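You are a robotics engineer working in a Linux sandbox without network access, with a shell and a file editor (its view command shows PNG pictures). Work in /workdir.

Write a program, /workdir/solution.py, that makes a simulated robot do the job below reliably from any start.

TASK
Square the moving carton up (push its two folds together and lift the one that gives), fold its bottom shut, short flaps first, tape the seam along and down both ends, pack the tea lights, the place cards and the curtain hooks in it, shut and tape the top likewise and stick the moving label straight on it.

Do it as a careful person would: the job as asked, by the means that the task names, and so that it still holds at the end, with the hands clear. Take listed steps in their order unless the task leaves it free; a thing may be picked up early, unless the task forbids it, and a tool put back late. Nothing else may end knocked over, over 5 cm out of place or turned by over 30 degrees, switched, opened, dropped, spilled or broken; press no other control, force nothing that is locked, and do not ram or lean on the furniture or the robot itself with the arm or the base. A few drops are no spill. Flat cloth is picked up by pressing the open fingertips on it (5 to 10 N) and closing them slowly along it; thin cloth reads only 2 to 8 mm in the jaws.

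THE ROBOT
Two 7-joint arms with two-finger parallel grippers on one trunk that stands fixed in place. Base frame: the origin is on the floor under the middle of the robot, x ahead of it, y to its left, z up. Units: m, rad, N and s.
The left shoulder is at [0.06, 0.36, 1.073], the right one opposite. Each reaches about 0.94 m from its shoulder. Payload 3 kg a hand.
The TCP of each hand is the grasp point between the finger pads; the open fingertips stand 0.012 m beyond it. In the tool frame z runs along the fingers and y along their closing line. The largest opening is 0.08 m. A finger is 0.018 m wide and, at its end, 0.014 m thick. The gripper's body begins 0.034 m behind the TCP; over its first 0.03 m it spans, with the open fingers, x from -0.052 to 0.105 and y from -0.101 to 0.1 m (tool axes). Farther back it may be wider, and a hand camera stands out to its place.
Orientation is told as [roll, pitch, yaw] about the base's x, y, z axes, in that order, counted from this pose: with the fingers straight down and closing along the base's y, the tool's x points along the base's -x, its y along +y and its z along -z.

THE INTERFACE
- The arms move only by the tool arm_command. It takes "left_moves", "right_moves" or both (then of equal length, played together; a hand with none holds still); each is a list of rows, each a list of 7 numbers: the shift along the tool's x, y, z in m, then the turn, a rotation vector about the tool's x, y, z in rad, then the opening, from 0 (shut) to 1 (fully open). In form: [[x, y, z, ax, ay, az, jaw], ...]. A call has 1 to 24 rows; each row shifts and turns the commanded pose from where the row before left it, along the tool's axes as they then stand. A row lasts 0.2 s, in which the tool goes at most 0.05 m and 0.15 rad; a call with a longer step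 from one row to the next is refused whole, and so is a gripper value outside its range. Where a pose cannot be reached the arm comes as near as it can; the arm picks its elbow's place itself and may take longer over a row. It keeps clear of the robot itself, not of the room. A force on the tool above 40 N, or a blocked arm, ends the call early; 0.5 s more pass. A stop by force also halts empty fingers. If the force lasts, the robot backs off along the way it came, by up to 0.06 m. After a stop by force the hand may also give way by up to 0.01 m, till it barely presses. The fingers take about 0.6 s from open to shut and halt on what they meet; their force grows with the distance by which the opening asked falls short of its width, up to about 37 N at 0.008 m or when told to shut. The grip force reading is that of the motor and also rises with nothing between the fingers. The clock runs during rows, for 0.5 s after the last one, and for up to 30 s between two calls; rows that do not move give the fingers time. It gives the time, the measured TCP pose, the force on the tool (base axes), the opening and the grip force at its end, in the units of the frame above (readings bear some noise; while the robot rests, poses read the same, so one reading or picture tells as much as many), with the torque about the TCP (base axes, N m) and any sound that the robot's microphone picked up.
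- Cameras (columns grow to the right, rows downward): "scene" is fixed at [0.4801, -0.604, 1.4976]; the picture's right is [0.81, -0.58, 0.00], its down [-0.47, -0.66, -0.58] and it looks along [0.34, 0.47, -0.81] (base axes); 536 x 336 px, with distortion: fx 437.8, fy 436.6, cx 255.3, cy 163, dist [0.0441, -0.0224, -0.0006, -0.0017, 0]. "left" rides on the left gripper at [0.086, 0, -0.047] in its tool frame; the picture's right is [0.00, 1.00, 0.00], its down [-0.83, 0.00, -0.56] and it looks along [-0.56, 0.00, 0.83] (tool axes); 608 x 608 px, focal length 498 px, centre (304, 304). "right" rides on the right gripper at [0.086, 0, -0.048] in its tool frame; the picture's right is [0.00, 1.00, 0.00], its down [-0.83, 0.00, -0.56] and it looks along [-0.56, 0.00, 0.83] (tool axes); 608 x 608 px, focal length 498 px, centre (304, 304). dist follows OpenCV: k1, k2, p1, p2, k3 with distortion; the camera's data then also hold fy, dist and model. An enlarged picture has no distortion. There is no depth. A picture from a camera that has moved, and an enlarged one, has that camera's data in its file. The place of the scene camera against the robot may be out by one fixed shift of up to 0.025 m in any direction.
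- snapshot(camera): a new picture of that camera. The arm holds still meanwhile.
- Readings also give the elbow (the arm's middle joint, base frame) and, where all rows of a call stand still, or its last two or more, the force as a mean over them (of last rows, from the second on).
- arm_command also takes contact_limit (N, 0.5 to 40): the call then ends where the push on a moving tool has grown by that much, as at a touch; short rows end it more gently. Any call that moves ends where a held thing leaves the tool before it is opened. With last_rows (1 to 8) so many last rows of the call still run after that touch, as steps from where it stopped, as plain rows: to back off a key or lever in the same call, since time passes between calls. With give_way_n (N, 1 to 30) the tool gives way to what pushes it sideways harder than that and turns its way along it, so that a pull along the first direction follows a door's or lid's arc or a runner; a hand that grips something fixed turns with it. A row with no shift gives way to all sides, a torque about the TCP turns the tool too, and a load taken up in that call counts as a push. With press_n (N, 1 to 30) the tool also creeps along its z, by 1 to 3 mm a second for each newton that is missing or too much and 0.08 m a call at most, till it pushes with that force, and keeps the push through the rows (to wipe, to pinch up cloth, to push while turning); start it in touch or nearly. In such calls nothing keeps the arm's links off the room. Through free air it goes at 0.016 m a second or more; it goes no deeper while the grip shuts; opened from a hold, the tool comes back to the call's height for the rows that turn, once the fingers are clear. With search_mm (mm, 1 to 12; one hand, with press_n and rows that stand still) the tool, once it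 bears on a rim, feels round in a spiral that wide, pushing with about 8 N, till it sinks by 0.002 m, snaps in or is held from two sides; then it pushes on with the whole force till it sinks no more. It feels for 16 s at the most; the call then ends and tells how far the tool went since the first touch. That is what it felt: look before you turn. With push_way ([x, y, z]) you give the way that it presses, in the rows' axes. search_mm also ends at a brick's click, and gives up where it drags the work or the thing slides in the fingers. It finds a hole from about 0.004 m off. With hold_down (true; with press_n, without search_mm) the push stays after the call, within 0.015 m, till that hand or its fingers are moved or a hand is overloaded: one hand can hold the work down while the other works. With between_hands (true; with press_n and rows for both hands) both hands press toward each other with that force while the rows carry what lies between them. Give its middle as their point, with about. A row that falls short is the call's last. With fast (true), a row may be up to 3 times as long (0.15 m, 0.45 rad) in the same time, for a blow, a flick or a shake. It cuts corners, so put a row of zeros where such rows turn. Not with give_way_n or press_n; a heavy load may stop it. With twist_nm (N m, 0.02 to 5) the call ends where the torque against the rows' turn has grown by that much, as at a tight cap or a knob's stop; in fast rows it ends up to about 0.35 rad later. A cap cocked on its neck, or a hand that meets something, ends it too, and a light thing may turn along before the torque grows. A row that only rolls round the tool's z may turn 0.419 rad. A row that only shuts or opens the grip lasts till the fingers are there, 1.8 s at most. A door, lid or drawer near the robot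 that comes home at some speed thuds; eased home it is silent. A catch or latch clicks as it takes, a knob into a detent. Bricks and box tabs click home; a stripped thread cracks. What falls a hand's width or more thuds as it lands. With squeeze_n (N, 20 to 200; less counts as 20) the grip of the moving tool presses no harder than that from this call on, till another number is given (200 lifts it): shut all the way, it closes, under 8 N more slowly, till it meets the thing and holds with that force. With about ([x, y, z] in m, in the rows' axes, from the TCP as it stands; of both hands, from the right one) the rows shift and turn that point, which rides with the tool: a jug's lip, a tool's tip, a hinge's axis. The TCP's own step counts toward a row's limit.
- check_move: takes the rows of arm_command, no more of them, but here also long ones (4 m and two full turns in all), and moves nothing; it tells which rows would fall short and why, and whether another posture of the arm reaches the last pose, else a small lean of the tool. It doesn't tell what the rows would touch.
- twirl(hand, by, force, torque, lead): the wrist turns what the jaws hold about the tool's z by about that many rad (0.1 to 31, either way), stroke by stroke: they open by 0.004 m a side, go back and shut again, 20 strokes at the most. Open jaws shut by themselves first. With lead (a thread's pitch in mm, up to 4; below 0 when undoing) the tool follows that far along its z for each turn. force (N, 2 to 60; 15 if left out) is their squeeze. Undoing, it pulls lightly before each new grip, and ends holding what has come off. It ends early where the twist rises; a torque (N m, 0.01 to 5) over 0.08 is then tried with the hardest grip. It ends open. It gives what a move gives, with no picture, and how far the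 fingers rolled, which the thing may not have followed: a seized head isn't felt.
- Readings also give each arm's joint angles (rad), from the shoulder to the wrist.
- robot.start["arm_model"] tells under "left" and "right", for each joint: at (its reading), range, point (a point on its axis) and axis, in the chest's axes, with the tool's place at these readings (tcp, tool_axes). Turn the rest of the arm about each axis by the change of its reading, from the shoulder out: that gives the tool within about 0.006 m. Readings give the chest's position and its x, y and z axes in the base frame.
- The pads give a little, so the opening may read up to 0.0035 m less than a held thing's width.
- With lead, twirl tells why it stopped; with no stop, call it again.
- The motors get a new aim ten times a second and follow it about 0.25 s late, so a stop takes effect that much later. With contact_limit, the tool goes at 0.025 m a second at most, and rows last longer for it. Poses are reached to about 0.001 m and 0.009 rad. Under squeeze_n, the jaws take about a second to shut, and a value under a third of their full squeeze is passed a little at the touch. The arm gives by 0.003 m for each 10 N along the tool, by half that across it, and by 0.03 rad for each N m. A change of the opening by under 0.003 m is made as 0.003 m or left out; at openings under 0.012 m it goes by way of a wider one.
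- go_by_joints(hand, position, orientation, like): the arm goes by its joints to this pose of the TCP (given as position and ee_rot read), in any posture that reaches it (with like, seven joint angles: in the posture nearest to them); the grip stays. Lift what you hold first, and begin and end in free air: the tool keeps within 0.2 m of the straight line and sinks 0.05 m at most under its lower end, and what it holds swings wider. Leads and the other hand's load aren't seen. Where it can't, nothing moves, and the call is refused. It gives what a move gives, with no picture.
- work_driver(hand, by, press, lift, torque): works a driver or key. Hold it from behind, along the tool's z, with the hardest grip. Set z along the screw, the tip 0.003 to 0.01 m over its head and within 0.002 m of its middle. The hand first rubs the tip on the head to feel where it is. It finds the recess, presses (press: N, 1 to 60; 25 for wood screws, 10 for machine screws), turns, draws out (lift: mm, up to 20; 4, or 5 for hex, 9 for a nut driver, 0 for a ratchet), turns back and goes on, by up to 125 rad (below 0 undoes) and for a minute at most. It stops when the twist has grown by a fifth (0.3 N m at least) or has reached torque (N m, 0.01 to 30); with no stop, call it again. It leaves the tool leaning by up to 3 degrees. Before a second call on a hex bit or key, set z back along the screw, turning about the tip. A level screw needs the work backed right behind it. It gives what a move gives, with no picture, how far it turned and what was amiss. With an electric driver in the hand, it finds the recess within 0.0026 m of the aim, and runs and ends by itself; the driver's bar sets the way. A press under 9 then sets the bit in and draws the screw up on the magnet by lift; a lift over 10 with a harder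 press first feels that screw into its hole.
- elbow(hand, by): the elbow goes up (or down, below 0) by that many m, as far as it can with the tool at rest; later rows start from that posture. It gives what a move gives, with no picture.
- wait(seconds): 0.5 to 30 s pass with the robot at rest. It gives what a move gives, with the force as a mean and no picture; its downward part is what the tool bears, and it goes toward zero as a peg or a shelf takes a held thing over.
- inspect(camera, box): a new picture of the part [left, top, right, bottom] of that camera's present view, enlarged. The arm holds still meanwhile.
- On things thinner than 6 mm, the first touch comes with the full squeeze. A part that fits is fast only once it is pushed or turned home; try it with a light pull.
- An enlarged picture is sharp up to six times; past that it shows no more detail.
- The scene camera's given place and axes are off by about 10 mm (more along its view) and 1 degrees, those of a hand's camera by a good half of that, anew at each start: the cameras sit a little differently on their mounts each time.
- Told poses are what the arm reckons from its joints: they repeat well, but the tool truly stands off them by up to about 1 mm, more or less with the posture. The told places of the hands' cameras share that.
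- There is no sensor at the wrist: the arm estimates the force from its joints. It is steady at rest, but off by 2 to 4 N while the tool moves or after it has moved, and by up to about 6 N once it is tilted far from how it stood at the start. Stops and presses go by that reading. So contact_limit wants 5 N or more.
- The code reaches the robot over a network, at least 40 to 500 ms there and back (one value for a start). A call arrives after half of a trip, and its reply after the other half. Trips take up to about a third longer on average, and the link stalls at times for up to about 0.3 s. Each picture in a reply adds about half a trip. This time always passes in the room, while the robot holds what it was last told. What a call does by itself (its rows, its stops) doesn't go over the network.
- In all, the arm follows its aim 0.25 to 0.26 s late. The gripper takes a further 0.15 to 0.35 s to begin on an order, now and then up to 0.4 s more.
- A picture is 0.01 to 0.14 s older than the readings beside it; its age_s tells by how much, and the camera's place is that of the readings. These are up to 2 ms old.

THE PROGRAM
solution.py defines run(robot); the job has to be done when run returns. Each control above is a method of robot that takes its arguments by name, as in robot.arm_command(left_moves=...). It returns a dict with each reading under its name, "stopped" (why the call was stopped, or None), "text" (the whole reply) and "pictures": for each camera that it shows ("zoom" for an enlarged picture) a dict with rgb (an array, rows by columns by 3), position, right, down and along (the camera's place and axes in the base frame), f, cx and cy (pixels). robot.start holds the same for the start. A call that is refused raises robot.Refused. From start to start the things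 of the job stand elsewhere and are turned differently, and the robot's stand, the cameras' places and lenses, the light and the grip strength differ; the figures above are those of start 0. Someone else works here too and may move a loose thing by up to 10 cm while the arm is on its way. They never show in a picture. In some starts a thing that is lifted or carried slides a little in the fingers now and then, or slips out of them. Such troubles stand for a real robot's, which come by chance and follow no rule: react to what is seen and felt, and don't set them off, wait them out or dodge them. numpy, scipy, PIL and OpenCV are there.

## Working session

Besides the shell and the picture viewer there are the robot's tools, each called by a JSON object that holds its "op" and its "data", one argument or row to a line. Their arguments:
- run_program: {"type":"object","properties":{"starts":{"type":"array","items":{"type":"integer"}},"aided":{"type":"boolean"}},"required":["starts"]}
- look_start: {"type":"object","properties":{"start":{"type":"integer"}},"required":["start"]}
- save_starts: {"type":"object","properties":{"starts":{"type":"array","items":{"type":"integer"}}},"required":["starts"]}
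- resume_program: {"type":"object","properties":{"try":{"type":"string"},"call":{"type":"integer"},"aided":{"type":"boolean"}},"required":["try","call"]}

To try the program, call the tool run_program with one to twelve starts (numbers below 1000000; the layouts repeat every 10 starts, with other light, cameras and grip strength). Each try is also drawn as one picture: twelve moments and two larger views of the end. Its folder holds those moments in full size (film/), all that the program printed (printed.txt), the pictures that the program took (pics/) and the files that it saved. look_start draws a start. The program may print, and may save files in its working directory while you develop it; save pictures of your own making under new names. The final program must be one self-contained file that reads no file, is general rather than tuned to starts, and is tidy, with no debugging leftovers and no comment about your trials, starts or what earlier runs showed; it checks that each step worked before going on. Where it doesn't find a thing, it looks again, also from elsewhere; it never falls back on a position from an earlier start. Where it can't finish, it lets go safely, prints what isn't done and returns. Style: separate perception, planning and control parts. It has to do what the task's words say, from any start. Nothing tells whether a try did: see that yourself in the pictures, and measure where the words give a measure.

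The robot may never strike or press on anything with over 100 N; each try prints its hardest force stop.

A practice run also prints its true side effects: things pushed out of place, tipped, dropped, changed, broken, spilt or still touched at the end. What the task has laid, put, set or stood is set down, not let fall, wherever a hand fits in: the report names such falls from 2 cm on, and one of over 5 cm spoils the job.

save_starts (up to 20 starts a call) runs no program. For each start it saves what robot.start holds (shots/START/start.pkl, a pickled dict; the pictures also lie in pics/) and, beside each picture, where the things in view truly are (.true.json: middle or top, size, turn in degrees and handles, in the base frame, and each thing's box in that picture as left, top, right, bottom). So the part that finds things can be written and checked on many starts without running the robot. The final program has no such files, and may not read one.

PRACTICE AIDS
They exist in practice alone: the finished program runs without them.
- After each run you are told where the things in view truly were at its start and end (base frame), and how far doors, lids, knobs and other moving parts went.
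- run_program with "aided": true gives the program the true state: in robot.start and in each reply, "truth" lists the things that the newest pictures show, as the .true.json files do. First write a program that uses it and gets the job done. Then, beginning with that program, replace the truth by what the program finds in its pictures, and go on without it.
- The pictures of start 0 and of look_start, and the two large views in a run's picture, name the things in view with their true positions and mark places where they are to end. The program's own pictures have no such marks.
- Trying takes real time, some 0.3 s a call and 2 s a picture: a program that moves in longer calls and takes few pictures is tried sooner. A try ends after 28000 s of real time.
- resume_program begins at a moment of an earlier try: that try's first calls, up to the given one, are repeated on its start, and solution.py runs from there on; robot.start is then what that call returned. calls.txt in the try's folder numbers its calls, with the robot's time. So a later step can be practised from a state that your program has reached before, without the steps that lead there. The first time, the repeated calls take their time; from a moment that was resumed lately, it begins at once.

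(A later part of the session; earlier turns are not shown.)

```bash
cd /workdir && cat dev/src/4_job.py
```

```text
# ---------------------------------------------------------------------------
# The job
# ---------------------------------------------------------------------------

# Viewpoints (target, azimuth, pitch, distance) that cover the table between them.
SURVEY = [{'left': ((0.76, 0.10, 0.76), 0, 58, 0.52), 'right': ((0.76, -0.42, 0.76), -35, 55, 0.48)},
          {'left': ((0.76, 0.12, 0.76), 40, 55, 0.45), 'right': ((0.78, -0.34, 0.76), 0, 56, 0.55)},
          {'left': ((0.70, 0.13, 0.76), 0, 60, 0.29), 'right': ((0.80, -0.50, 0.76), 0, 60, 0.29)},
          {'left': ((0.74, 0.02, 0.76), -50, 70, 0.46), 'right': ((0.74, -0.25, 0.76), 50, 70, 0.48)},
          {'left': ((0.86, -0.05, 0.80), -20, 45, 0.52), 'right': ((0.86, -0.28, 0.80), 20, 45, 0.52)},
          {'left': ((0.78, -0.05, 0.76), -55, 44, 0.55), 'right': ((0.78, -0.25, 0.76), 55, 44, 0.55)}]
GUN_SEARCH = [((0.70, -0.62, 0.76), 0, 65, 0.56), ((0.72, -0.42, 0.76), 30, 65, 0.56),
              ((0.84, -0.32, 0.76), 70, 58, 0.56)]
LOOKOUTS = (55, 47), (35, 55), (70, 55)  # azimuth and pitch
ASIDE = shift(0.45, 0.5, 1.15) @ down(-X)
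SAFE_HEIGHT = TABLE + 0.32
SPLAYED = {LEFT: -28, RIGHT: -28}
SHUT = dict.fromkeys(FLAPS, 90)
SETTING_TIME = 20  # s: a fold that is held springs back less
ATTEMPTS = 6


def ensure(condition, complaint):
    if not condition:
        raise Trouble(complaint)


class Job:
    """The steps of the job. Each checks its outcome and can be begun again after a mishap."""

    def __init__(self, robot):
        self.arms = Arms(robot)
        self.mount = {hand: np.eye(4) for hand in HANDS}
        self.scene = self.flat = self.carton = None
        self.work = self.standing_spot = self.gun_home = self.gun_aside = None
        self.gun_grip, self.weakness = GUN_GRIP, 0.0
        self.taken = {}  # for each hand that holds a thing, the pose at which it can put it back
        self.packed = {}  # the packs in the carton and their sizes as they lie
        self.has_label = False
        self.failures = 0

    def steps(self):
        def closing(side):
            return [(f'fold the far short {side} flap', partial(self.crease, FAR)),
                    (f'fold the near short {side} flap', partial(self.crease, NEAR)),
                    (f'catch the short {side} flaps under a long one', self.tuck_short_flaps),
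                    (f'fold the long {side} flaps', self.fold_long_flaps),
                    (f'tape the {side}', self.tape)]

        return [('look round', self.survey),
                ('make room for the carton', self.make_room),
                ('square the carton up', self.square_up),
                ('bring the carton to the working place', partial(self.keep_at_work, 0.012)),
                *closing('bottom'),
                ('lay the tape gun aside', lambda: self.lay_gun(self.gun_aside)),
                ('turn the carton over', self.turn_over),
                ('spread the long flaps', self.splay),
                *((f'pack the {name}', partial(self.pack, name)) for name in PACK_SIZES),
                *closing('top'),
                ('put the tape gun back', lambda: self.lay_gun(self.gun_home)),
                ('stick the label on', self.label)]

    def do(self):
        steps = self.steps()
        for index, (name, step) in enumerate(steps):
            if not self.persist(name, step):
                self.give_up()
                print('Not done:', '; '.join(name for name, _ in steps[index:]))
                return
        print('The carton is packed, taped and labelled.')

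    def persist(self, name, step):
        """Do a step, going back to a safe start after each mishap; tell whether it worked."""
        self.failures = 0
        while self.failures < ATTEMPTS:
            try:
                if self.failures:
                    self.recover()
                    if self.carton:
                        self.see_carton()
                step()
                return True
            except Trouble as trouble:
                print(f'Could not {name}: {trouble}')
                self.failures += 1
                self.has_label &= not isinstance(trouble, Slipped)
        return False

    def recover(self):
        """Bring both hands clear of everything and put back what they still hold, except for the label."""
        arms = self.arms
        with suppress(Trouble):
            if 'right' in self.taken and not points_down(arms.aim['right']):
                self.lift_gun()  # while the left hand may still be holding the carton
        for hand in HANDS:
            with suppress(Trouble):
                if norm(arms.force(hand)) > 15:
                    arms.move(**{hand: frame(0.01 * unit(arms.force(hand))) @ arms.aim[hand]}, speed=0.005, slack=None)
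            with suppress(Trouble):
                if hand not in self.taken:
                    arms.grip(hand, np.clip((arms.gap(hand) + 0.016) / OPENING, arms.jaw[hand], 1))
                    arms.move(**{hand: arms.aim[hand] @ shift(z=-0.025)}, speed=0.01, slack=0.05)
        for hand in HANDS:
            with suppress(Trouble):
                lift = max(SAFE_HEIGHT - arms.aim[hand][2, 3], 0)
                arms.move(**{hand: raised(arms.aim[hand], lift)}, speed=0.02, slack=0.05)
        for hand, pose in list(self.taken.items()):
            with suppress(Trouble):
                if arms.gap(hand) > 0.005:
                    if hand == 'right' and not points_down(arms.aim[hand]):
                        self.withdraw_gun()
                    self.set_down(hand, pose)
                elif not self.has_label:
                    del self.taken[hand]

    def give_up(self):
        self.recover()
        for hand, pose in list(self.taken.items()):
            with suppress(Trouble):
                self.set_down(hand, pose)

    # -- looking

    def look(self, *hands, scale=1.0):
        state = {hand: (self.arms.pose(hand), self.arms.gap(hand)) for hand in HANDS}
        return [View(self.arms.picture(hand), hand, state, self.mount[hand], scale) for hand in hands or HANDS]

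    def seek(self, finder, target, hands=HANDS):
        """Look for a thing from one lookout after another, till the finder finds it."""
        complaint = 'no lookout is within reach'
        for lookout in LOOKOUTS:
            try:
                with suppress(OutOfReach):
                    for hand in hands[::-1]:
                        self.arms.swing(hand, vantage(hand, target, *lookout))
                    return finder(self.look(*hands))
            except NotSeen as miss:
                complaint = str(miss)
        raise NotSeen(complaint)

    def at_work(self, finder, hands=HANDS):
        return self.seek(finder, place(self.work) + 0.14 * Z, hands)

    def see_carton(self, flaps=None):
        """Find the carton again, some of its flaps being expected at new angles."""
        self.carton = self.at_work(partial(find_carton, guess=self.carton.folded(flaps or {})))
        return self.carton

    def carton_boxes(self):
        return self.carton.boxes() if self.carton else []

    def glance(self, held_flaps):
        """Find the carton's place again with the left camera, while the right hand is at work."""
        found = self.at_work(partial(find_carton, guess=self.carton.folded(held_flaps)), ['left'])
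        self.carton = replace(found, upper=self.carton.upper)

    def survey(self):
        views = []
        for spots in SURVEY:
            self.arms.together([{hand: viewpoint(target, azimuth - 5 * SIDE[hand] * self.failures, pitch, distance)
                                 for hand, (target, azimuth, pitch, distance) in spots.items()}], hold=1)
            views += self.look()
        self.mount, self.scene, self.flat = find_all(views)
        self.work = plan_work_place(self.scene)
        self.standing_spot = plan_standing_spot(self.work, self.scene)

    # -- taking and setting down

    def take(self, hand, name, least, most):
        """Shut the fingers on a thing whose thickness lies between two bounds."""
        ensure(least <= self.arms.grip(hand, 0.0) <= most, f'the fingers missed the {name}')
        self.taken[hand] = self.arms.aim[hand]

    def let_go(self, hand, room=0.02):
        del self.taken[hand]
        self.arms.grip(hand, min((self.arms.gap(hand) + room) / OPENING, 1))

    def set_down(self, hand, pose):
        arms = self.arms
        height = np.clip(arms.aim[hand][2, 3] - pose[2, 3], 0.02, 0.26)
        above = raised(pose, height)
        way = turning_way(hand, arms.aim[hand], above) if points_down(arms.aim[hand]) else [above]
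        arms.move(**{hand: [*way, raised(pose, min(height, 0.03))]}, speed=0.025, turn_speed=6)
        arms.move(**{hand: raised(pose, -0.002)}, speed=0.005, hold=1, contact_limit=10)
        self.let_go(hand)
        arms.move(**{hand: raised(pose, 0.2)}, slack=0.02)

    def drag(self, hand, press, change, jaw, force):
        """Press a hand's fingertips on a thing and slide it over the table."""
        arms = self.arms
        arms.swing(hand, raised(press, 0.15))
        arms.move(**{hand: raised(press, 0.02)}, jaws={hand: jaw})
        arms.move(**{hand: press}, speed=0.005, hold=6, press_n=force)
        arms.move(**{hand: change @ arms.aim[hand]}, speed=0.008, turn_speed=2.5, press_n=force)
        arms.move(**{hand: raised(arms.aim[hand], 0.15)}, speed=0.02)

    # -- squaring up

    def see_flat(self):
        self.flat = self.seek(lambda views: find(views, 'flat carton', self.flat, 0.12, 20), place(self.flat))

    def make_room(self):
        """Slide the gun aside and the flat carton to where both hands get at its folds."""
        self.see_flat()
        goal = plan_flat_place(self.flat, self.scene)
        self.gun_aside = plan_gun_place(self.scene, [self.flat, goal], self.standing_spot, self.work)
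        if apart(self.gun_aside, self.scene.gun)[0] > 0.005:
            self.lay_gun(self.gun_aside, 0.004)
            self.see_flat()
        for _ in range(3):
            if min(flat_margins(self.flat, self.scene)) > -0.007:
                return
            self.drag('right', self.flat @ shift(z=0.014) @ down(-X), goal @ inv(self.flat), 1.0, 8)
            self.flat = goal
            self.see_flat()
        ensure(min(flat_margins(self.flat, self.scene)) > -0.012, 'the hands would not get at the folds')

    def pinch_flat(self):
        """Push the two folds together and lift the one that gives."""
        arms, flat, wide = self.arms, self.flat, FLAT_WIDTH + 0.011
        for hand, pose in flat_grip(flat, wide + 0.01, height=0.14).items():
            arms.swing(hand, pose)
        arms.together([flat_grip(flat, wide, height=0.016)], speed=0.03, jaws={'left': 0.6, 'right': 0.0}, hold=3)
        arms.trim(HANDS)
        found = find(self.look(scale=0.5), 'flat carton', flat, 0.01, 3, least=0.28 / (1 + self.failures))
        ensure(abs(apply(inv(flat), place(found))[1]) < 0.007, 'it has been moved')
        arms.lower(**flat_grip(flat, wide))
        arms.together([flat_grip(flat, SQUEEZED)], speed=0.003)
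        arms.require_squeeze(7)
        arms.together([flat_grip(flat, PINCHED, lift=0.085)], speed=0.003)

    def open_and_stand(self):
        """Open the pinched carton past square, lift it, roll it onto its flaps and set it down."""
        arms, flat, spot = self.arms, self.flat, self.standing_spot
        path = [rocking_grip(flat, *station) for station in OPENING_STATIONS]
        for part in (path[:5], path[5:8], path[8:]):
            arms.together(part, speed=0.008, turn_speed=3, hold=1)
        arms.require_squeeze(5)
        firm = diagonal(OVERFOLD) - FIRM
        middle = flat @ shift(y=np.mean([apply(inv(flat), place(pose))[1] for pose in path[-1].values()]))
        arms.together([level_grip(middle, 0.2, firm, 0)], speed=0.008, turn_speed=3)
        arms.together([level_grip(spot, ROLLING_HEIGHT, firm, 0)], speed=0.015, turn_speed=4)
        arms.together([level_grip(spot, ROLLING_HEIGHT, firm, roll) for roll in span(10, 90, 10)], turn_speed=5)
        arms.together([level_grip(spot, STANDING + 0.003, firm)], speed=0.012, hold=2)
        self.carton = Carton(spot @ shift(z=STANDING) @ rz(51), corner=100)
        arms.together([level_grip(spot, STANDING + 0.001, RELEASED)], speed=0.008, hold=2)
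        arms.together([level_grip(spot, STANDING + 0.06, RELEASED + 0.01),
                       level_grip(spot, STANDING + 0.2, RELEASED + 0.03, 60)], slack=0.05)

    def square_up(self):
        if self.carton is None:
            if self.failures:
                self.make_room()
            self.pinch_flat()
            self.open_and_stand()
        ensure(abs(self.see_carton().corner - 90) < 20, 'it does not stay square')

    # -- keeping the carton in place

    def stands_at_work(self, slack):
        distance, angle = apart(self.carton.ground, self.work)
        return distance < slack and angle < 300 * slack

    def slide_by_flap(self):
        arms, ground = self.arms, self.carton.ground
        grip = self.carton.flap_box(RIGHT).pose @ shift(z=0.015) @ down(-X)
        arms.move(right=[grip @ shift(z=-0.09), grip], jaws={'right': 0.5})
        arms.grip('right', 0.0)
        arms.move(right=[between(ground, self.work, share) @ inv(ground) @ grip for share in span(0, 1, 0.15)],
                  speed=0.015, turn_speed=4.5, hold=2)
        self.carton = replace(self.carton, pose=self.work @ inv(ground) @ self.carton.pose)
        arms.grip('right', 0.5)
        arms.move(right=arms.aim['right'] @ shift(z=-0.1))

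    def clasp(self, roll, clear):
        """Take the carton between both hands and bring it over the working place."""
        arms, ground, second = self.arms, self.carton.ground, roll > 90
        arms.together([wall_grip(ground, roll, *offsets, second) for offsets in ((0.1, 0.04), (0, 0.03), (0, 0.008))],
                      jaws=dict.fromkeys(HANDS, 0.5))
        arms.together([wall_grip(ground, roll, 0, TIGHT, second)], speed=0.005, hold=2)
        arms.require_squeeze(7)
        arms.together([wall_grip(spot, roll, clear, TIGHT, second) for spot in (ground, self.work)], speed=0.01)
        self.carton = replace(self.carton, pose=self.work @ inv(ground) @ self.carton.pose)

    def unclasp(self, roll):
        arms, work, second = self.arms, self.work, roll > 90
        arms.together([wall_grip(work, roll, 0, TIGHT, second)], speed=0.005, hold=2)
        arms.together([wall_grip(work, roll, 0, 0.02, second)], speed=0.01)
        arms.together([wall_grip(work, roll, 0.18, 0.04, second)])

    def keep_at_work(self, slack):
        """If the carton stands off the working place, slide it there: by its right flap while that stands up."""
        for slides_left in (3, 2, 1, 0):
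            if self.stands_at_work(slack):
                return
            ensure(slides_left, 'the carton does not stay at the working place')
            if self.carton.upper[RIGHT] < 20:
                self.slide_by_flap()
            else:
                roll = 180 if any(self.carton.lower) else 0
< truncated lines 301-453 >
...""Look from the left at how the gun sits in the right hand, and allow for it."""
        arms = self.arms
        arms.grip('left', 1.0)
        arms.swing('left', viewpoint(apply(self.carton.face, (0.08, 0, 0.11)), -42, 29, 0.42))
        self.gun_grip = inv(find_held_gun(self.look('left'), arms.pose('right'), GUN_GRIP)) @ arms.pose('right')
        self.taken['right'] = self.scene.gun @ self.gun_grip
        distance, angle = apart(self.gun_grip, GUN_GRIP)
        ensure(distance < 0.015 and angle < 10, 'the gun has slid too far in the fingers')

    def lift_gun(self):
        """Raise the gun till its roller is well over the carton, even if it hangs askew in the jaws."""
        hand = self.arms.aim['right']
        height = place(inv(self.carton.face) @ hand @ inv(self.gun_grip))[2]
        self.arms.move(right=raised(hand, max(0.09 - height, 0)), speed=0.015, slack=0.02)

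    def withdraw_gun(self):
        """Bring the gun out to the right and well over the table, the arm in its usual posture."""
        arms = self.arms
        arms.move(right=shift(y=-0.2) @ self.gun(0.08, 0.09, 40), speed=0.03, slack=0.02)
        arms.swing('right', raised(arms.aim['right'], 0.02))

    # -- taping

    def draw_gun(self, stations):
        """Roll the gun through some stations and tell what was heard."""
        path = [self.gun(*station) for station in stations]
        self.arms.move(right=path, speed=0.004, turn_speed=3, hold=1, slack=None)
        return self.arms.listen()

    def start_tape(self):
        """While the left hand holds the long flaps shut, roll the tape up the far end and onto the seam."""
        arms, face = self.arms, self.carton.face
        first = min(*self.carton.upper[LEFT:], 42)
        arms.move(left=[shift(y=0.08) @ long_flap_hold(face, first, 0.07)[0], long_flap_hold(face, first, 0.05),
                        long_flap_hold(face, first, 0.012)])
        shutting = [long_flap_hold(face, angle) for angle in span(first, 90, 8)]
        arms.move(left=[*shutting, long_flap_hold(face, 90, -0.008)], speed=0.005, hold=2)
        arms.move(right=[self.gun(*station) for station in TAPE_APPROACH], speed=0.02)
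        arms.listen()
        touch = self.draw_gun(TAPE_TOUCH)
        # With the roller held by the wall, the hand takes out a droop, lest the gun's tail catch on the camera.
        self.gun_grip = between(self.gun_grip, frame(place(self.gun_grip), GUN_GRIP[:3, :3]), self.weakness)
        start, wall, edge = map(self.draw_gun, far_strokes(self.weakness))
        ensure(pry(arms.gap('right')) < 23, 'the roller is caught behind the edge')
        arms.move(left=[long_flap_hold(face, 90, 0.05), shift(y=0.1) @ long_flap_hold(face, 90, 0.12)[0]], speed=0.03)
        return all('rip' in heard for heard in (touch + start, wall, edge)) and 'snap' not in edge

    def finish_tape(self):
        """While the left hand holds the carton, roll the tape along the seam and down the near end, and part it."""
        arms, face = self.arms, self.carton.face
        arms.move(left=[shift(y=0.08) @ side_hold(face, 0.1), side_hold(face, 0.02)], jaws={'left': 1.0})
        arms.move(left=side_hold(face, -0.009), speed=0.005, hold=2)
        *seam, edge = map(self.draw_gun, seam_strokes(self.weakness))
        ensure(pry(arms.gap('right')) < 6, 'the gun hangs askew in the jaws')
        wall = self.draw_gun(near_stroke(self.weakness))
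        arms.move(right=[self.gun(*station) for station in TAPE_PARTING], speed=0.012, hold=2)
        ensure('snap' in wall + arms.listen(), 'the tape did not part')
        arms.move(left=[side_hold(face, 0.03), shift(y=0.08) @ side_hold(face, 0.1)])
        return all('rip' in heard for heard in (*seam, wall)) and not any('snap' in heard for heard in (*seam, edge))

    def tape(self):
        """Tape is heard to rip off the roll wherever it sticks, and to snap where the strip ends."""
        arms = self.arms
        self.see_gun()
        gun = self.scene.gun
        handy = apart(gun, self.gun_aside)[1] < 45 and can_take_gun(gun, GUN_GRIP, self.carton.boxes())
        if not (handy and self.stands_at_work(0.025)):
            self.lay_gun(self.gun_aside)
            self.keep_at_work(0.02)
            self.see_gun()
        self.take_gun(GUN_GRIP)
        arms.move(right=raised(arms.aim['right'], 0.18), speed=0.025)
        arms.move(right=[shift(y=-0.15) @ self.gun(0.08, 0.12, 40), self.gun(END + 0.012, 0.08, 75),
                         self.gun(END + 0.012, 0.08, UPRIGHT)], speed=0.03, turn_speed=6, hold=1)
        self.check_gun_grip()
        self.glance({})
        started = self.start_tape()
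        with suppress(NotSeen):
            self.glance(SHUT)
        finished = self.finish_tape()
        self.carton = self.carton.folded(SHUT)
        self.withdraw_gun()
        ensure(started and finished, 'the strip did not stick all the way')
        self.glance({})
        self.at_work(lambda views: find(views, 'tape', self.carton.top, 0.012, 2), ['left'])

    # -- turning over

    def roll_twice(self):
        """Two quarter turns between both hands; the carton rests on its end in between."""
        arms, work = self.arms, self.work
        self.clasp(0, 0.012)
        first_turn = [wall_grip(work, roll, 0.012, TIGHT) for roll in span(10, 90, 10)]
        arms.together([*first_turn, wall_grip(work, 90, 0, TIGHT)], speed=0.01, turn_speed=6, hold=2)
        arms.together([wall_grip(work, 90, 0, 0.012)], speed=0.01)
        arms.together([wall_grip(work, 90, 0, 0.012, True)])
        arms.together([wall_grip(work, 90, 0, TIGHT, True)], speed=0.005, hold=2)
        arms.require_squeeze(7)
        second_turn = [wall_grip(work, roll, 0.012, TIGHT, True) for roll in span(90, 180, 10)]
        arms.together(second_turn, speed=0.01, turn_speed=6)
        self.carton = Carton(work @ shift(z=CLOSED), self.carton.corner, lower=self.carton.upper)
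        self.unclasp(180)

    def turn_over(self):
        if not any(self.see_carton().lower):
            self.roll_twice()
            self.see_carton()

    # -- packing

    def splay(self):
        """Bend the long flaps outward, so that the hand fits into the carton."""
        self.bring_near('tea lights')
        arms, face = self.arms, self.see_carton().face
        arms.together([splay_grip(face, *spot) for spot in ((0.1, 0.16), (0.055, 0.11), (0.055, 0.06))],
                      jaws=dict.fromkeys(HANDS, 0.0))
        outward = (0.08, 0.06), (0.10, 0.056), (0.115, 0.048), (0.128, 0.036)
        arms.together([splay_grip(face, *spot) for spot in outward], speed=0.01, hold=2)
        arms.together([splay_grip(face, 0.10, 0.06), splay_grip(face, 0.10, 0.16)], speed=0.02)
        ensure(max(self.see_carton(SPLAYED).upper[LEFT:]) < -15, 'they spring back')

    def see_packs(self, wanted):
        """Find the wanted pack again, and the others as far as they show."""
        packs, board, others = self.scene.packs, self.scene.board, [feeder_box(self.scene.label), *self.carton.boxes()]

        def near_their_places(views):
            for name in packs.keys() - {wanted}:
                with suppress(NotSeen):
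                    packs[name] = find_pack(views, name, packs[name], 0.12, 90, others)
            return require_footing(find_pack(views, wanted, packs[wanted], 0.12, 90, others), board)

        middle = apply(board.pose, (-0.09, 0, 0))
        try:
            packs[wanted] = self.seek(near_their_places, middle, ['left'])
        except NotSeen:
            middle = (middle + place(self.work)) / 2
            packs[wanted] = self.seek(lambda views: find_stray_pack(views, wanted, middle, board, others), middle)

    def make_way_for(self, hand):
        if hand == 'right':
            self.arms.swing('left', ASIDE)
        else:
            self.arms.swing('right', vantage('right', place(self.work) + 0.14 * Z, *LOOKOUTS[0]))

    def pick(self, name, hand, pose):
        """Take a pack, after a look from close above, and make sure that it sits in the grip as planned."""
        arms, seen = self.arms, self.scene.packs[name]
        self.make_way_for(hand)
        arms.swing(hand, raised(pose, 0.22))
        arms.move(**{hand: raised(pose, 0.085)}, jaws={hand: 1.0}, hold=1)
        pack = self.scene.packs[name] = find_pack(self.look(hand, scale=0.4), name, seen, 0.06, 45, ())
        ensure(apart(pack.pose, seen.pose)[0] < 0.012, f'the {name} have been moved')
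        pose, width = pack.pose @ inv(seen.pose) @ pose, pack.size[1]
        arms.move(**{hand: (raised(pose, 0.04), (width + 0.02) / OPENING)}, speed=0.015)
        arms.lower(**{hand: pose})
        self.take(hand, name, width - 0.004, width + 0.003 + 0.02 * abs(pose[2, 1]))
        held = find_gripped_pack(self.look(hand, scale=0.25), name, pack)
        ensure(abs(apply(inv(pack.pose), place(held))[0]) < 0.012, f'the {name} are off the middle of the grip')

    def relay(self, name, hand, pose, obstacles):
        """Carry a pack to a place where the right hand gets at it."""
        self.pick(name, hand, pose)
        pack, grasp = self.scene.packs[name], self.taken[hand]
        goal = plan_relay(hand, pack, grasp, self.scene.board, obstacles)
        self.arms.move(**{hand: raised(grasp, 0.11)}, speed=0.025)
        self.set_down(hand, goal.pose @ inv(pack.pose) @ grasp)
        self.scene.packs[name] = goal

    def drag_out(self, name, obstacles):
        """Slide a pack into the open from where the fingers have no room beside it."""
        pack = self.scene.packs[name]
        drag = plan_pack_drag(pack, self.scene, obstacles)
        ensure(drag, f'the hands cannot get at the {name}')
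        self.make_way_for(drag['hand'])
        self.drag(**drag, force=8)
        self.scene.packs[name] = Box(drag['change'] @ pack.pose, pack.size)

    def bring_near(self, name):
        """See to it that the right hand can take a pack from beside the spread flaps, and tell that grasp."""
        for moves_left in (3, 2, 1, 0):
            self.see_packs(name)
            pack, others = self.scene.packs[name], self.scene.obstacles(without=name)
            standing, spread = self.carton.boxes(), self.carton.folded(SPLAYED).boxes()
            grasp = plan_grasp(STOWING_GRASPS, pack, others + spread)
            if grasp:
                return grasp
            ensure(moves_left, f'the {name} stay out of reach of the right hand')
            grasp = plan_grasp(ALL_GRASPS, pack, others + standing, min(0.003, 0.005 - 0.002 * self.failures))
            if grasp:
                self.relay(name, *grasp, others[1:] + spread)
            else:
                self.drag_out(name, others + standing)

    def stow(self, name, under):
        arms, size = self.arms, self.scene.packs[name].size
        path = stow_path(self.carton, size, under)
        arms.move(right=carrying_way(self.taken['right'], path[0], self.carton), speed=0.03, turn_speed=6)
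        arms.move(right=path[1:], speed=0.01, turn_speed=4.5, hold=1)
        self.let_go('right', 0.009)
        arms.move(right=[path[-1] @ shift(z=-0.018), *path[-3::-1]], speed=0.015, turn_speed=6)

    def lies_inside(self, name, under):
        """Whether the pack shows in the carton, at its near end or on the pile in its middle."""
        size = self.scene.packs[name].size
        spot = shift(-0.065 if under is None else 0, 0, PLY / 2 - SHORT_HINGE + (under or 0) + size[2] / 2)
        guess = Box(self.carton.pose @ spot @ rz(90), size)
        try:
            self.at_work(partial(find_stowed_pack, name=name, guess=guess, carton=self.carton))
        except NotSeen:
            return False
        return True

    def pack(self, name):
        """The first pack goes to the near end; the others are piled up in the middle, where the hand fits."""
        under = sum(size[2] - 0.002 for size in list(self.packed.values())[1:]) if self.packed else None
        if not (self.failures and self.lies_inside(name, under)):
            self.pick(name, *self.bring_near(name))
            self.stow(name, under)
            self.see_carton()
            ensure(self.lies_inside(name, under), 'they do not show in the carton')
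        self.packed[name] = self.scene.packs.pop(name).size

    # -- labelling

    def peel_label(self):
        arms = self.arms
        lookout = viewpoint(place(self.scene.label), -20 - 10 * self.failures, 46, 0.3)
        arms.move(left=lookout, jaws={'left': 1.0}, hold=1)
        self.scene.label = find(self.look('left', scale=0.7), 'label', self.scene.label, 0.1, 25)
        end = self.scene.label @ shift(-LABEL_SIZE[0] / 2)
        arms.move(left=[label_grip(end, -0.025, 0.1), label_grip(end, -0.025, 0)], jaws={'left': 0.35})
        arms.move(left=label_grip(end, 0.011, 0), speed=0.01)
        arms.move(left=(label_grip(end, 0.011, 0.006), 0.0), speed=0.002)
        self.take('left', 'label', 0.0001, 0.012)
        self.has_label = True
        arms.move(left=label_grip(end, 0.068, 0.115, 48), speed=0.005)
        arms.move(left=label_grip(end, 0.0, 0.2), speed=0.025)

    def lay_label(self, surface):
        """Lay the label's free end down, pin it with the right hand and let the other end go."""
        arms = self.arms
        arms.move(left=[label_grip(surface, 0.006, 0.14), label_grip(surface, 0.006, 0.095)], speed=0.025, hold=2)
        arms.swing('right', label_dab(surface @ shift(y=-0.2), 0.05, 0.1))
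        arms.move(left=[label_grip(surface, *spot) for spot in LABEL_LAYING], speed=0.005, hold=2)
        arms.move(right=[label_dab(surface, 0.05, 0.05), label_dab(surface, 0.03, 0.01)],
                  jaws={'right': 0.4}, speed=0.03)
        arms.move(right=label_dab(surface, 0.03, -0.004), speed=0.004, hold=2)
        del self.taken['left']
        self.has_label = False
        arms.move(left=[(label_grip(surface, -0.037, 0.026), 0.1), (label_grip(surface, -0.036, 0.03), 0.2)],
                  speed=0.005, hold=3)
        arms.move(left=label_grip(surface, -0.065, 0.03), speed=0.003)
        arms.move(left=[shift(y=0.15) @ label_grip(surface, -0.065, 0.04),
                        shift(y=0.22) @ label_grip(surface, -0.065, 0.14)], speed=0.03)
        arms.swing('left', ASIDE)

    def press_label(self, surface):
        arms = self.arms
        for x in (0.045, 0.015, -0.015, -0.045):
            arms.move(right=[raised(arms.aim['right'], 0.012), label_dab(surface, x, 0.008)], speed=0.015)
            arms.move(right=label_dab(surface, x, -0.004), speed=0.004, hold=1)
        arms.move(right=raised(arms.aim['right'], 0.15))

    def label(self):
        surface = self.see_carton().top @ LABEL_PLACE
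        if not self.has_label:
            self.peel_label()
        self.lay_label(surface)
        self.press_label(surface)
        stuck = self.at_work(lambda views: find(views, 'label', surface, 0.04, 20))
        if apart(stuck, surface)[1] > 5:
            print('The label is not quite straight.')


def run(robot):
    Job(robot).do()
```

```bash
cd /workdir && sed -n 300,456p dev/src/4_job.py
```

```text
                roll = 180 if any(self.carton.lower) else 0
                self.clasp(roll, 0.002)
                self.unclasp(roll)
            self.see_carton()

    # -- flaps

    def crease(self, flap):
        approach, arc = crease_path(self.carton, flap)
        self.arms.move(right=approach, jaws={'right': 0.0})
        self.arms.move(right=arc, speed=0.008)
        self.arms.wait(SETTING_TIME)
        self.arms.move(right=raised(arc[-1], 0.15), speed=0.025)
        ensure(self.see_carton({flap: 59}).upper[flap] > 45, 'it stands up again')

    def tuck_short_flaps(self):
        """Hold the short flaps down and catch them under the left long flap."""
        self.keep_at_work(0.025)
        arms, face = self.arms, self.carton.face
        arms.move(right=[short_flap_hold(face, 0.15), short_flap_hold(face, 0.06)], jaws={'right': 1.0})
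        arms.move(right=short_flap_hold(face), speed=0.008, hold=2)
        self.glance({NEAR: 90, FAR: 90})
        face = self.carton.face
        approach = beside_long_flap(face, 'left')
        push = [long_flap_push(face, 'left', angle) for angle in span(self.carton.upper[LEFT] - 10, 75, 5)]
        arms.move(left=approach, jaws={'left': 0.0})
        arms.move(left=push, speed=0.008)
        arms.wait(SETTING_TIME)
        arms.move(left=[long_flap_push(face, 'left', angle) for angle in (45, 20)] + approach[::-1], speed=0.02)
        arms.move(right=[fingertips(face, 0, -0.015, 0.03, -27), fingertips(face, 0, -0.025, 0.15, -27)], speed=0.02)
        ensure(self.see_carton({NEAR: 86, FAR: 86, LEFT: 38}).upper[LEFT] > 25, 'the long flap stands up again')

    def fold_long_flaps(self):
        """Press the left long flap flat, which holds the carton, and push the right one over."""
        self.keep_at_work(0.02)
        arms, face, (left, right) = self.arms, self.carton.face, self.carton.upper[LEFT:]
        above = [raised(long_flap_press(face, left, 0.03), 0.08), long_flap_press(face, left, 0.015)]
        press = [long_flap_press(face, angle) for angle in span(left, 90, 5)]
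        arms.move(left=above, jaws={'left': 0.6})
        arms.move(left=press + [long_flap_press(face, 90, -0.0025)], speed=0.006, hold=2)
        face = face @ shift(-0.02)
        approach = beside_long_flap(face, 'right')
        arms.move(right=approach, jaws={'right': 0.0})
        arms.move(right=[long_flap_push(face, 'right', angle) for angle in span(right - 10, 88, 5)], speed=0.008)
        arms.wait(SETTING_TIME)
        arms.move(right=[long_flap_push(face, 'right', angle) for angle in (60, 45, 25)] + approach[::-1], speed=0.02)
        arms.move(left=press[::-2] + above[::-1], speed=0.015)
        ensure(min(self.see_carton({LEFT: 50, RIGHT: 50}).upper[LEFT:]) > 40, 'they stand up again')

    # -- the tape gun

    def see_gun(self):
        """Look at the gun from close by, after searching the table if it is not where it was."""
        def close_up():
            gun = self.scene.gun
            along = wrap(heading(gun @ rz(90)), 180)
            self.arms.swing('right', viewpoint(apply(gun, GUN_MIDDLE), along, 58 + 2 * self.failures, 0.36))
            return find_gun(self.look('right'), gun, 0.12, 30)[0]

        self.arms.grip('right', 0.8)
        try:
            self.scene.gun = close_up()
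        except (NotSeen, OutOfReach):
            views = []
            for target, azimuth, pitch, distance in GUN_SEARCH:
                self.arms.swing('right', viewpoint(target, azimuth - 4 * self.failures, pitch, distance))
                views += self.look('right')
            self.scene.gun = find_stray_gun(views, self.carton_boxes())
            with suppress(OutOfReach):
                self.scene.gun = close_up()

    def take_gun(self, grip):
        arms, pose = self.arms, self.scene.gun @ grip
        arms.move(right=[*turning_way('right', arms.aim['right'], raised(pose, 0.22)), raised(pose, 0.05)])
        arms.lower(right=pose)
        self.take('right', 'tape gun', 0.019, 0.025)
        self.gun_grip, self.weakness = grip, weakness(arms.grip_force('right'))
        if self.gun_home is None:
            self.gun_home = self.scene.gun
        arms.move(right=raised(pose, 0.02), speed=0.005)

    def open_spot(self):
        return shift(self.scene.table_edge + 0.22, self.work[1, 3] - 0.3, GUN_HEIGHT)

    def take_gun_somehow(self, grips):
        """Take the gun with the first of some grips that has room; if none has, drag the gun into the open first."""
        def usable():
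            return [grip for grip in grips if can_take_gun(self.scene.gun, grip, self.carton_boxes())]

        if not usable():
            drag = plan_gun_drag(self.scene.gun, self.open_spot(), self.carton_boxes())
            ensure(drag, 'the hand cannot get at the gun')
            self.drag(**drag, force=15)
            self.scene.gun = drag['change'] @ self.scene.gun
            self.see_gun()
        ensure(usable(), 'the hand cannot get at the gun')
        self.take_gun(usable()[0])

    def tip_gun_over(self):
        """Lean the gun, which stands on edge, over and let it slide off the fingers onto its side."""
        arms, way = self.arms, plan_tipping(self.scene.gun, self.carton_boxes())
        arms.swing('right', way[0] @ shift(z=-0.15))
        arms.move(right=way[0] @ shift(z=-0.04), jaws={'right': 1.0})
        arms.lower(right=way[0])
        ensure(0.04 < arms.grip('right', 0.0) < 0.06, 'the fingers missed the roll of tape')
        arms.move(right=way, speed=0.008, turn_speed=3)
        arms.grip('right', 1.0)
        arms.move(right=way[-1] @ shift(z=-0.04), speed=0.004)
        arms.move(right=way[-1] @ shift(z=-0.15))
        self.see_gun()
        ensure(not on_edge(self.scene.gun), 'the gun still stands on edge')

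    def turn_gun_over(self):
        """Lift the gun by its tail, so that it swings between the fingers, and lay it down the other way up."""
        arms = self.arms
        self.take_gun_somehow(TAIL_GRIPS)
        arms.move(right=raised(self.taken['right'], HANGING), speed=0.015)
        self.scene.gun = self.open_spot() @ rz(-45)
        swing, descent = laying_over(self.scene.gun, self.gun_grip)
        self.taken['right'] = descent[-1]
        arms.move(right=[*turning_way('right', arms.aim['right'], swing[0]), *swing], speed=0.02, turn_speed=5)
        arms.move(right=descent, speed=0.01, hold=1)
        self.let_go('right')
        arms.move(right=raised(descent[-1], 0.2))
        self.see_gun()
        ensure(not upside_down(self.scene.gun), 'the gun still lies upside down')

    def lay_gun(self, goal, slack=0.02):
        """Lay the gun down at a place, from the hand or from where it lies."""
        def lies_within(limit):
            self.see_gun()
            distance, angle = apart(self.scene.gun @ GUN_GRIP, goal @ GUN_GRIP)
            return distance < limit and angle < 10

        if 'right' not in self.taken:
            if lies_within(slack):
                return
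            if on_edge(self.scene.gun):
                self.tip_gun_over()
            if upside_down(self.scene.gun):
                self.turn_gun_over()
            self.take_gun_somehow([grip for grip in GUN_GRIPS if can_take_gun(goal, grip)])
            if self.carton:
                self.arms.move(right=raised(self.taken['right'], 0.25), speed=0.025, slack=0.02)
        self.scene.gun = goal
        self.set_down('right', goal @ self.gun_grip)
        ensure(lies_within(0.02), 'it does not lie in its place')

    def gun(self, x, height, slant, twist=0.0, creep=0.0):
        """The right hand's pose for a station of the gun."""
        return gun_at(self.carton.face, x, height, slant) @ shift(y=-creep) @ self.gun_grip @ rz(twist)

    def check_gun_grip(self):
        """Look from the left at how the gun sits in the right hand, and allow for it."""
        arms = self.arms
        arms.grip('left', 1.0)
        arms.swing('left', viewpoint(apply(self.carton.face, (0.08, 0, 0.11)), -42, 29, 0.42))
```

```bash
cd /workdir && cat dev/src/3_control.py; grep -n "gun\|GUN\|TAPE\|UPRIGHT\|END" dev/src/2_planning.py | head -80
```

```text
# ---------------------------------------------------------------------------
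# Control
# ---------------------------------------------------------------------------

class OutOfReach(Trouble):
    """The robot refused a move."""


class Slipped(Trouble):
    """A held thing left the fingers."""


class Arms:
    """Moves the hands along waypoints and tells when they do not get there."""

    ZERO_AXES = np.diag([-1.0, 1.0, -1.0])
    ROWS_PER_CALL = 24

    def __init__(self, robot):
        self.robot = robot
        self.reply = robot.start
        self.posture = {hand: list(robot.start[hand + '_joint angles']) for hand in HANDS}
        self.aim = {hand: self.pose(hand) for hand in HANDS}
        self.jaw = {hand: min(1.0, self.gap(hand) / OPENING) for hand in HANDS}
        self.adrift = set()  # hands whose commanded pose is no longer quite their aim
        self.heard = ''

    def pose(self, hand):
        turn = Rotation.from_euler('xyz', self.reply[hand + '_ee_rot']).as_matrix()
        return frame(self.reply[hand + '_position'], turn @ self.ZERO_AXES)

    def gap(self, hand):
        return self.reply[hand + '_finger_gap']

    def grip_force(self, hand):
        return self.reply[hand + '_grasp_force']

    def force(self, hand):
        return np.array(self.reply[hand + '_force'], float)

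    def _order(self, control, **arguments):
        """Give the robot an order and tell why it was stopped, if it was."""
        try:
            self.reply = control(**arguments)
        except self.robot.Refused as refusal:
            raise OutOfReach(f'the robot refused: {refusal}') from refusal
        self.heard += ' '.join(line for line in self.reply['text'].splitlines() if 'heard' in line)
        return self.reply['stopped']

    def listen(self):
        """The sounds since the last call of this method."""
        heard, self.heard = self.heard, ''
        return heard

    def _stations(self, paths, speed, turn_speed):
        """For each hand its pose and its jaw, at first and after each row; the hands keep in step."""
        stations, limits = {hand: [(self.aim[hand], self.jaw[hand])] for hand in paths}, np.array([speed, turn_speed])
        for index in range(max(map(len, paths.values()))):
            legs = {}
            for hand, path in paths.items():
                (start, jaw), goal = stations[hand][-1], path[min(index, len(path) - 1)]
                legs[hand] = (start, jaw), goal if isinstance(goal, tuple) else (goal, jaw)
            count = max(1, np.max([apart(start, goal) for (start, _), (goal, _) in legs.values()] / limits))
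            for hand, ((start, first_jaw), (goal, jaw)) in legs.items():
                stations[hand] += [(between(start, goal, share), first_jaw + share * (jaw - first_jaw))
                                   for share in span(0, count, 1)[1:] / count]
        return stations

    def _play(self, stations, options):
        """Lead the hands through their stations in one call, and tell why it was stopped, if it was."""
        def row(start, goal, jaw):
            return np.r_[place(inv(start) @ goal), turn_between(start, goal), np.clip(jaw, 0, 1)].tolist()

        rows = {hand + '_moves': [row(start, *goal) for (start, _), goal in itertools.pairwise(way)]
                for hand, way in stations.items()}
        stopped = self._order(self.robot.arm_command, **rows, **options)
        for hand, way in stations.items():
            self.aim[hand], self.jaw[hand] = way[-1]
            if f'{hand} hand out of reach' in self.reply['text']:
                self.adrift.add(hand)
        return stopped

    def move(self, left=None, right=None, speed=0.045, turn_speed=8.0, hold=0, jaws=None, slack=0.005, **options):
        """Follow waypoints, each a pose or (pose, jaw); the speeds are per row.

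        With a contact_limit it returns whether a touch ended the move. Any other stop raises Trouble,
        and so does a hand that strays on the way or, unless the slack is None, falls short at the end.
        """
        paths = {hand: path if isinstance(path, list) else [path]
                 for hand, path in zip(HANDS, (left, right)) if path is not None}
        for hand, jaw in (jaws or {}).items():
            self.jaw[hand] = jaw
            paths.setdefault(hand, [self.aim[hand]])
        stations = {hand: way + way[-1:] * hold for hand, way in self._stations(paths, speed, turn_speed).items()}
        count, on_aim = max(map(len, stations.values())) - 1, paths.keys() - self.adrift
        for rows in np.array_split(np.arange(count), -(-count // self.ROWS_PER_CALL)):
            if rows[0]:
                self._require_arrival(paths, 0.03)
            stopped = self._play({hand: way[rows[0]:rows[-1] + 2] for hand, way in stations.items()}, options)
            if stopped:
                self._settle(HANDS)
                if 'contact_limit' in options and 'as much as was asked' in stopped:
                    return True
                raise (Slipped if 'left the tool' in stopped else Trouble)(f'the arm stopped: {stopped}')
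        if 'press_n' in options:
            self._settle(paths)
        elif slack:
            self._require_arrival(on_aim, slack)
            self.trim([hand for hand in self.adrift & paths.keys() if norm(self.force(hand)) < 13])
        return False

    def _require_arrival(self, hands, slack):
        for hand in hands:
            distance, angle = apart(self.pose(hand), self.aim[hand])
            load = norm(self.force(hand))
            if distance > slack + 0.0008 * load or angle > 600 * slack + 0.4 * load:
                self._settle(hands)
                raise Trouble(f'the {hand} hand fell short by {distance:.3f} m and {angle:.0f} degrees')

    def together(self, grips, **options):
        """Move both hands through waypoints that give a pose for each."""
        self.move(*([grip[hand] for grip in grips] for hand in HANDS), **options)

    def lower(self, **goals):
        """Go the last bit toward a thing, where nothing should be in the way."""
        if self.move(**goals, speed=0.005, contact_limit=8):
            raise Trouble('something is in the way of the hand')

    def require_squeeze(self, least):
        """Make sure that the hands press on something between them."""
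        across = unit(place(self.pose('left')) - place(self.pose('right')))
        if (self.force('left') - self.force('right')) @ across / 2 < least:
            raise Trouble('the hands do not have the carton between them')

    def _settle(self, hands):
        """Go on from where the hands stand; since a load shifts them, they are trimmed once they are free."""
        for hand in hands:
            self.aim[hand] = self.pose(hand)
            self.adrift.add(hand)

    def trim(self, hands):
        """With some hands at rest and hardly loaded, take up what they stand off their aims."""
        for hand in hands:
            self.aim[hand] = self.pose(hand)
            self.adrift.discard(hand)

    def grip(self, hand, jaw):
        """Open or shut the fingers and tell the gap that they come to."""
        self.move(jaws={hand: jaw}, hold=3)
        return self.gap(hand)

    def swing(self, hand, pose):
        """Go to a pose in free air by the joints, in the arm's usual posture."""
        if np.allclose(pose, self.aim[hand]):
            return
        angles = Rotation.from_matrix(pose[:3, :3] @ self.ZERO_AXES).as_euler('xyz')
        stopped = self._order(self.robot.go_by_joints, hand=hand, position=place(pose).tolist(),
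                              orientation=angles.tolist(), like=self.posture[hand])
        if stopped:
            self._settle([hand])
            raise Trouble(f'the arm stopped: {stopped}')
        self.aim[hand] = pose
        self.adrift.discard(hand)

    def wait(self, seconds):
        self._order(self.robot.wait, seconds=seconds)

    def picture(self, hand):
        return self.robot.snapshot(camera=hand)['pictures'][hand]


174:    """How well the hands can open the flat carton where it lies, the gun being out of the way."""
175:    obstacles = scene.obstacles(without='gun')
200:    obstacles = scene.obstacles(without='gun')
216:def plan_gun_place(scene, flats, spot, work):
217:    """Where the gun leaves room for the carton and for the right hand beside it."""
224:        gun = shift(*change) @ scene.gun
225:        yield apply(gun, (*ROLL_CENTRE, 0))[0] - scene.table_edge - 0.12
226:        yield from (reach_margin('right', raised(gun @ GUN_GRIP, height)) - 0.025 for height in (0, 0.2))
227:        yield clearance(points, gun_boxes(gun)) - 0.018
230:    return shift(*best_of(changes, lambda change: 0.02 * np.hypot(*change), margins)) @ scene.gun
282:    """The left hand on the left long flap, beside the path of the tape gun."""
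293:# Grips on the gun's handle. The first is that for taping: its lean lets the tail bear on the hand if the gun droops.
294:GUN_GRIPS = [shift(*GRIP_SPOT) @ shift(y=-back) @ rx(lean) @ pointing(-Z, -Y) @ rz(turn)
296:GUN_GRIP = GUN_GRIPS[0]
298:# Grips on the tail of a gun that lies upside down.
303:def laying_over(gun, grip):
304:    """The way of a hand from which the gun hangs by its tail: it swings through and comes to lie on its other side."""
306:        return gun @ shift(0, ahead, height) @ frame(place(grip)) @ rx(lean) @ frame(axes=grip[:3, :3]) @ ry(180)
312:def plan_tipping(gun, obstacles):
313:    """The way of a hand that takes an upright gun by its roll and leans it over, if possible toward its plate."""
314:    hub = frame(place(gun @ HUB)) @ rz(heading(gun @ rz(90)))
315:    plate_side = -np.sign(gun[:3, 2] @ hub[:3, 1])
326:        yield clearance(apply(first, HAND), gun_boxes(gun)[:2]) - 0.008
335:def plan_gun_drag(gun, goal, obstacles):
336:    """The drag by the top of its roll that brings the gun's middle toward a place."""
337:    way = (place(goal) - apply(gun, GUN_MIDDLE)) * (1, 1, 0)
338:    top = np.r_[place(gun @ HUB)[:2], GUN_HEIGHT + 0.034]
342:def can_take_gun(gun, grip, obstacles=()):
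343:    """Whether the right hand gets at the gun with a grip, and can lift it."""
344:    poses = [raised(gun @ grip, height) for height in span(0, 0.2, 0.05)]
346:            and min(clearance(apply(pose, HAND), [*obstacles, *gun_boxes(gun)]) for pose in poses) > 0.004)
349:def gun_at(face, x, height, slant):
350:    """The gun over the seam, its roller at (x, height), the handle slanting up toward the robot."""
354:END = (LENGTH + PLY) / 2 + ROLLER_RADIUS
357:UPRIGHT, LOW = 86, 28
360:# tape on. A weak grip lets the gun pry the jaws open. Two more figures allow for that: a twist of the hand against
361:# the gun, and how far the handle creeps out of the jaws meanwhile.
362:TAPE_APPROACH = [(END + 0.012, 0.04, UPRIGHT), (END + 0.008, LEG, UPRIGHT)]
363:TAPE_TOUCH = [(END - 0.014, LEG, UPRIGHT)]
364:TAPE_PARTING = [(-END + 0.011, LEG, LOW), (-END - 0.012, LEG, 35), (-END - 0.028, LEG + 0.01, 40),
365:                (-END - 0.028, 0.08, 40)]
373:    """By how many degrees the gun's handle stands askew in jaws that show this gap."""
379:    return ([(END - 0.014, LEG, 85, 4 * weak), (END - 0.014, LEG, 85, 22 * weak, 0.004 * weak)],
380:            [(END - 0.018, 0, 78, 22 * weak, 0.005 * weak)],
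381:            [(END - 0.022, TOP - 0.005, 76, 16 * weak, 0.003 * weak),
382:             (END - 0.045, TOP - 0.008, 76, 6 * weak, 0.003 * weak),
390:            [(-END - 0.008, TOP - 0.007, 52, 0, creep), (-END - 0.008, -0.008, 34, 0, creep)]]
396:    return [(-END + 0.011, -0.008, LOW, 0, creep), (-END + 0.011, -0.008, LOW, twist, creep),
397:            (-END + 0.011, LEG + 0.008 * weak, LOW, twist, creep)]
549:    obstacles, hand = scene.obstacles(without='gun'), skin(hand_boxes(np.eye(4), 0.04))
557:             'right': [gun_at(top, END + 0.012, LEG, UPRIGHT) @ GUN_GRIP, in_carton(top, -0.047, 0.037, 32),
558:                       gun_at(bottom, END + 0.012, 0.04, UPRIGHT) @ GUN_GRIP]}
```

```bash
cd /workdir && cat dev/wk.py dev/att2.py; cat dev/ed.py; sed -n 1,200p dev/src/0b_models.py | grep -n -i "gun" 
```

```text
_tg = Job.take_gun
def take_gun(self, grip):
    _tg(self, grip); print('  grip force %.1f weak %.2f' % (self.arms.grip_force('right'), self.weakness))
Job.take_gun = take_gun
_dg = Job.draw_gun
def draw_gun(self, stations):
    h = _dg(self, stations); a = self.arms
    print('    draw', np.round(stations[-1], 3), 'F', np.round(a.force('right'), 1), 'T', np.round(a.reply['right_torque'], 2), 'gap %.4f' % a.gap('right'), 'gf %.0f' % a.grip_force('right'), 'L', np.round(a.force('left'), 0), h.replace('heard:', ''))
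    return h
Job.draw_gun = draw_gun
ATTEMPTS = 2
def sub(path, *pairs):
    path='/workdir/dev/src/'+path if '/' not in path else path
    s=open(path).read()
    for a,b in pairs:
        assert s.count(a)==1,(a,s.count(a)); s=s.replace(a,b)
    open(path,'w').write(s)
def cut(path, a, b, new):
    path='/workdir/dev/src/'+path if '/' not in path else path
    s=open(path).read(); i=s.index(a); j=s.index(b,i) if b else len(s)
    open(path,'w').write(s[:i]+new+s[j:])
21:# The tape gun, from the middle of its roller; it lies on its side, the handle toward -y.
25:GRIP_SPOT, GUN_MIDDLE, GUN_HEIGHT = (-0.034, -0.185), (-0.05, -0.13, 0), TABLE + 0.029
28:# How the hub rests when the gun lies on either side, and when it stands on its tail and its roller or its roll.
29:GUN_LIES = [shift(z=GUN_HEIGHT), shift(z=GUN_HEIGHT) @ rx(4) @ ry(180),
48:def gun_boxes(pose):
131:    gun: np.ndarray
136:        gun = [] if without == 'gun' else gun_boxes(self.gun)
137:        return [self.board, feeder_box(self.label), label_box(self.label), *gun, *packs]
```

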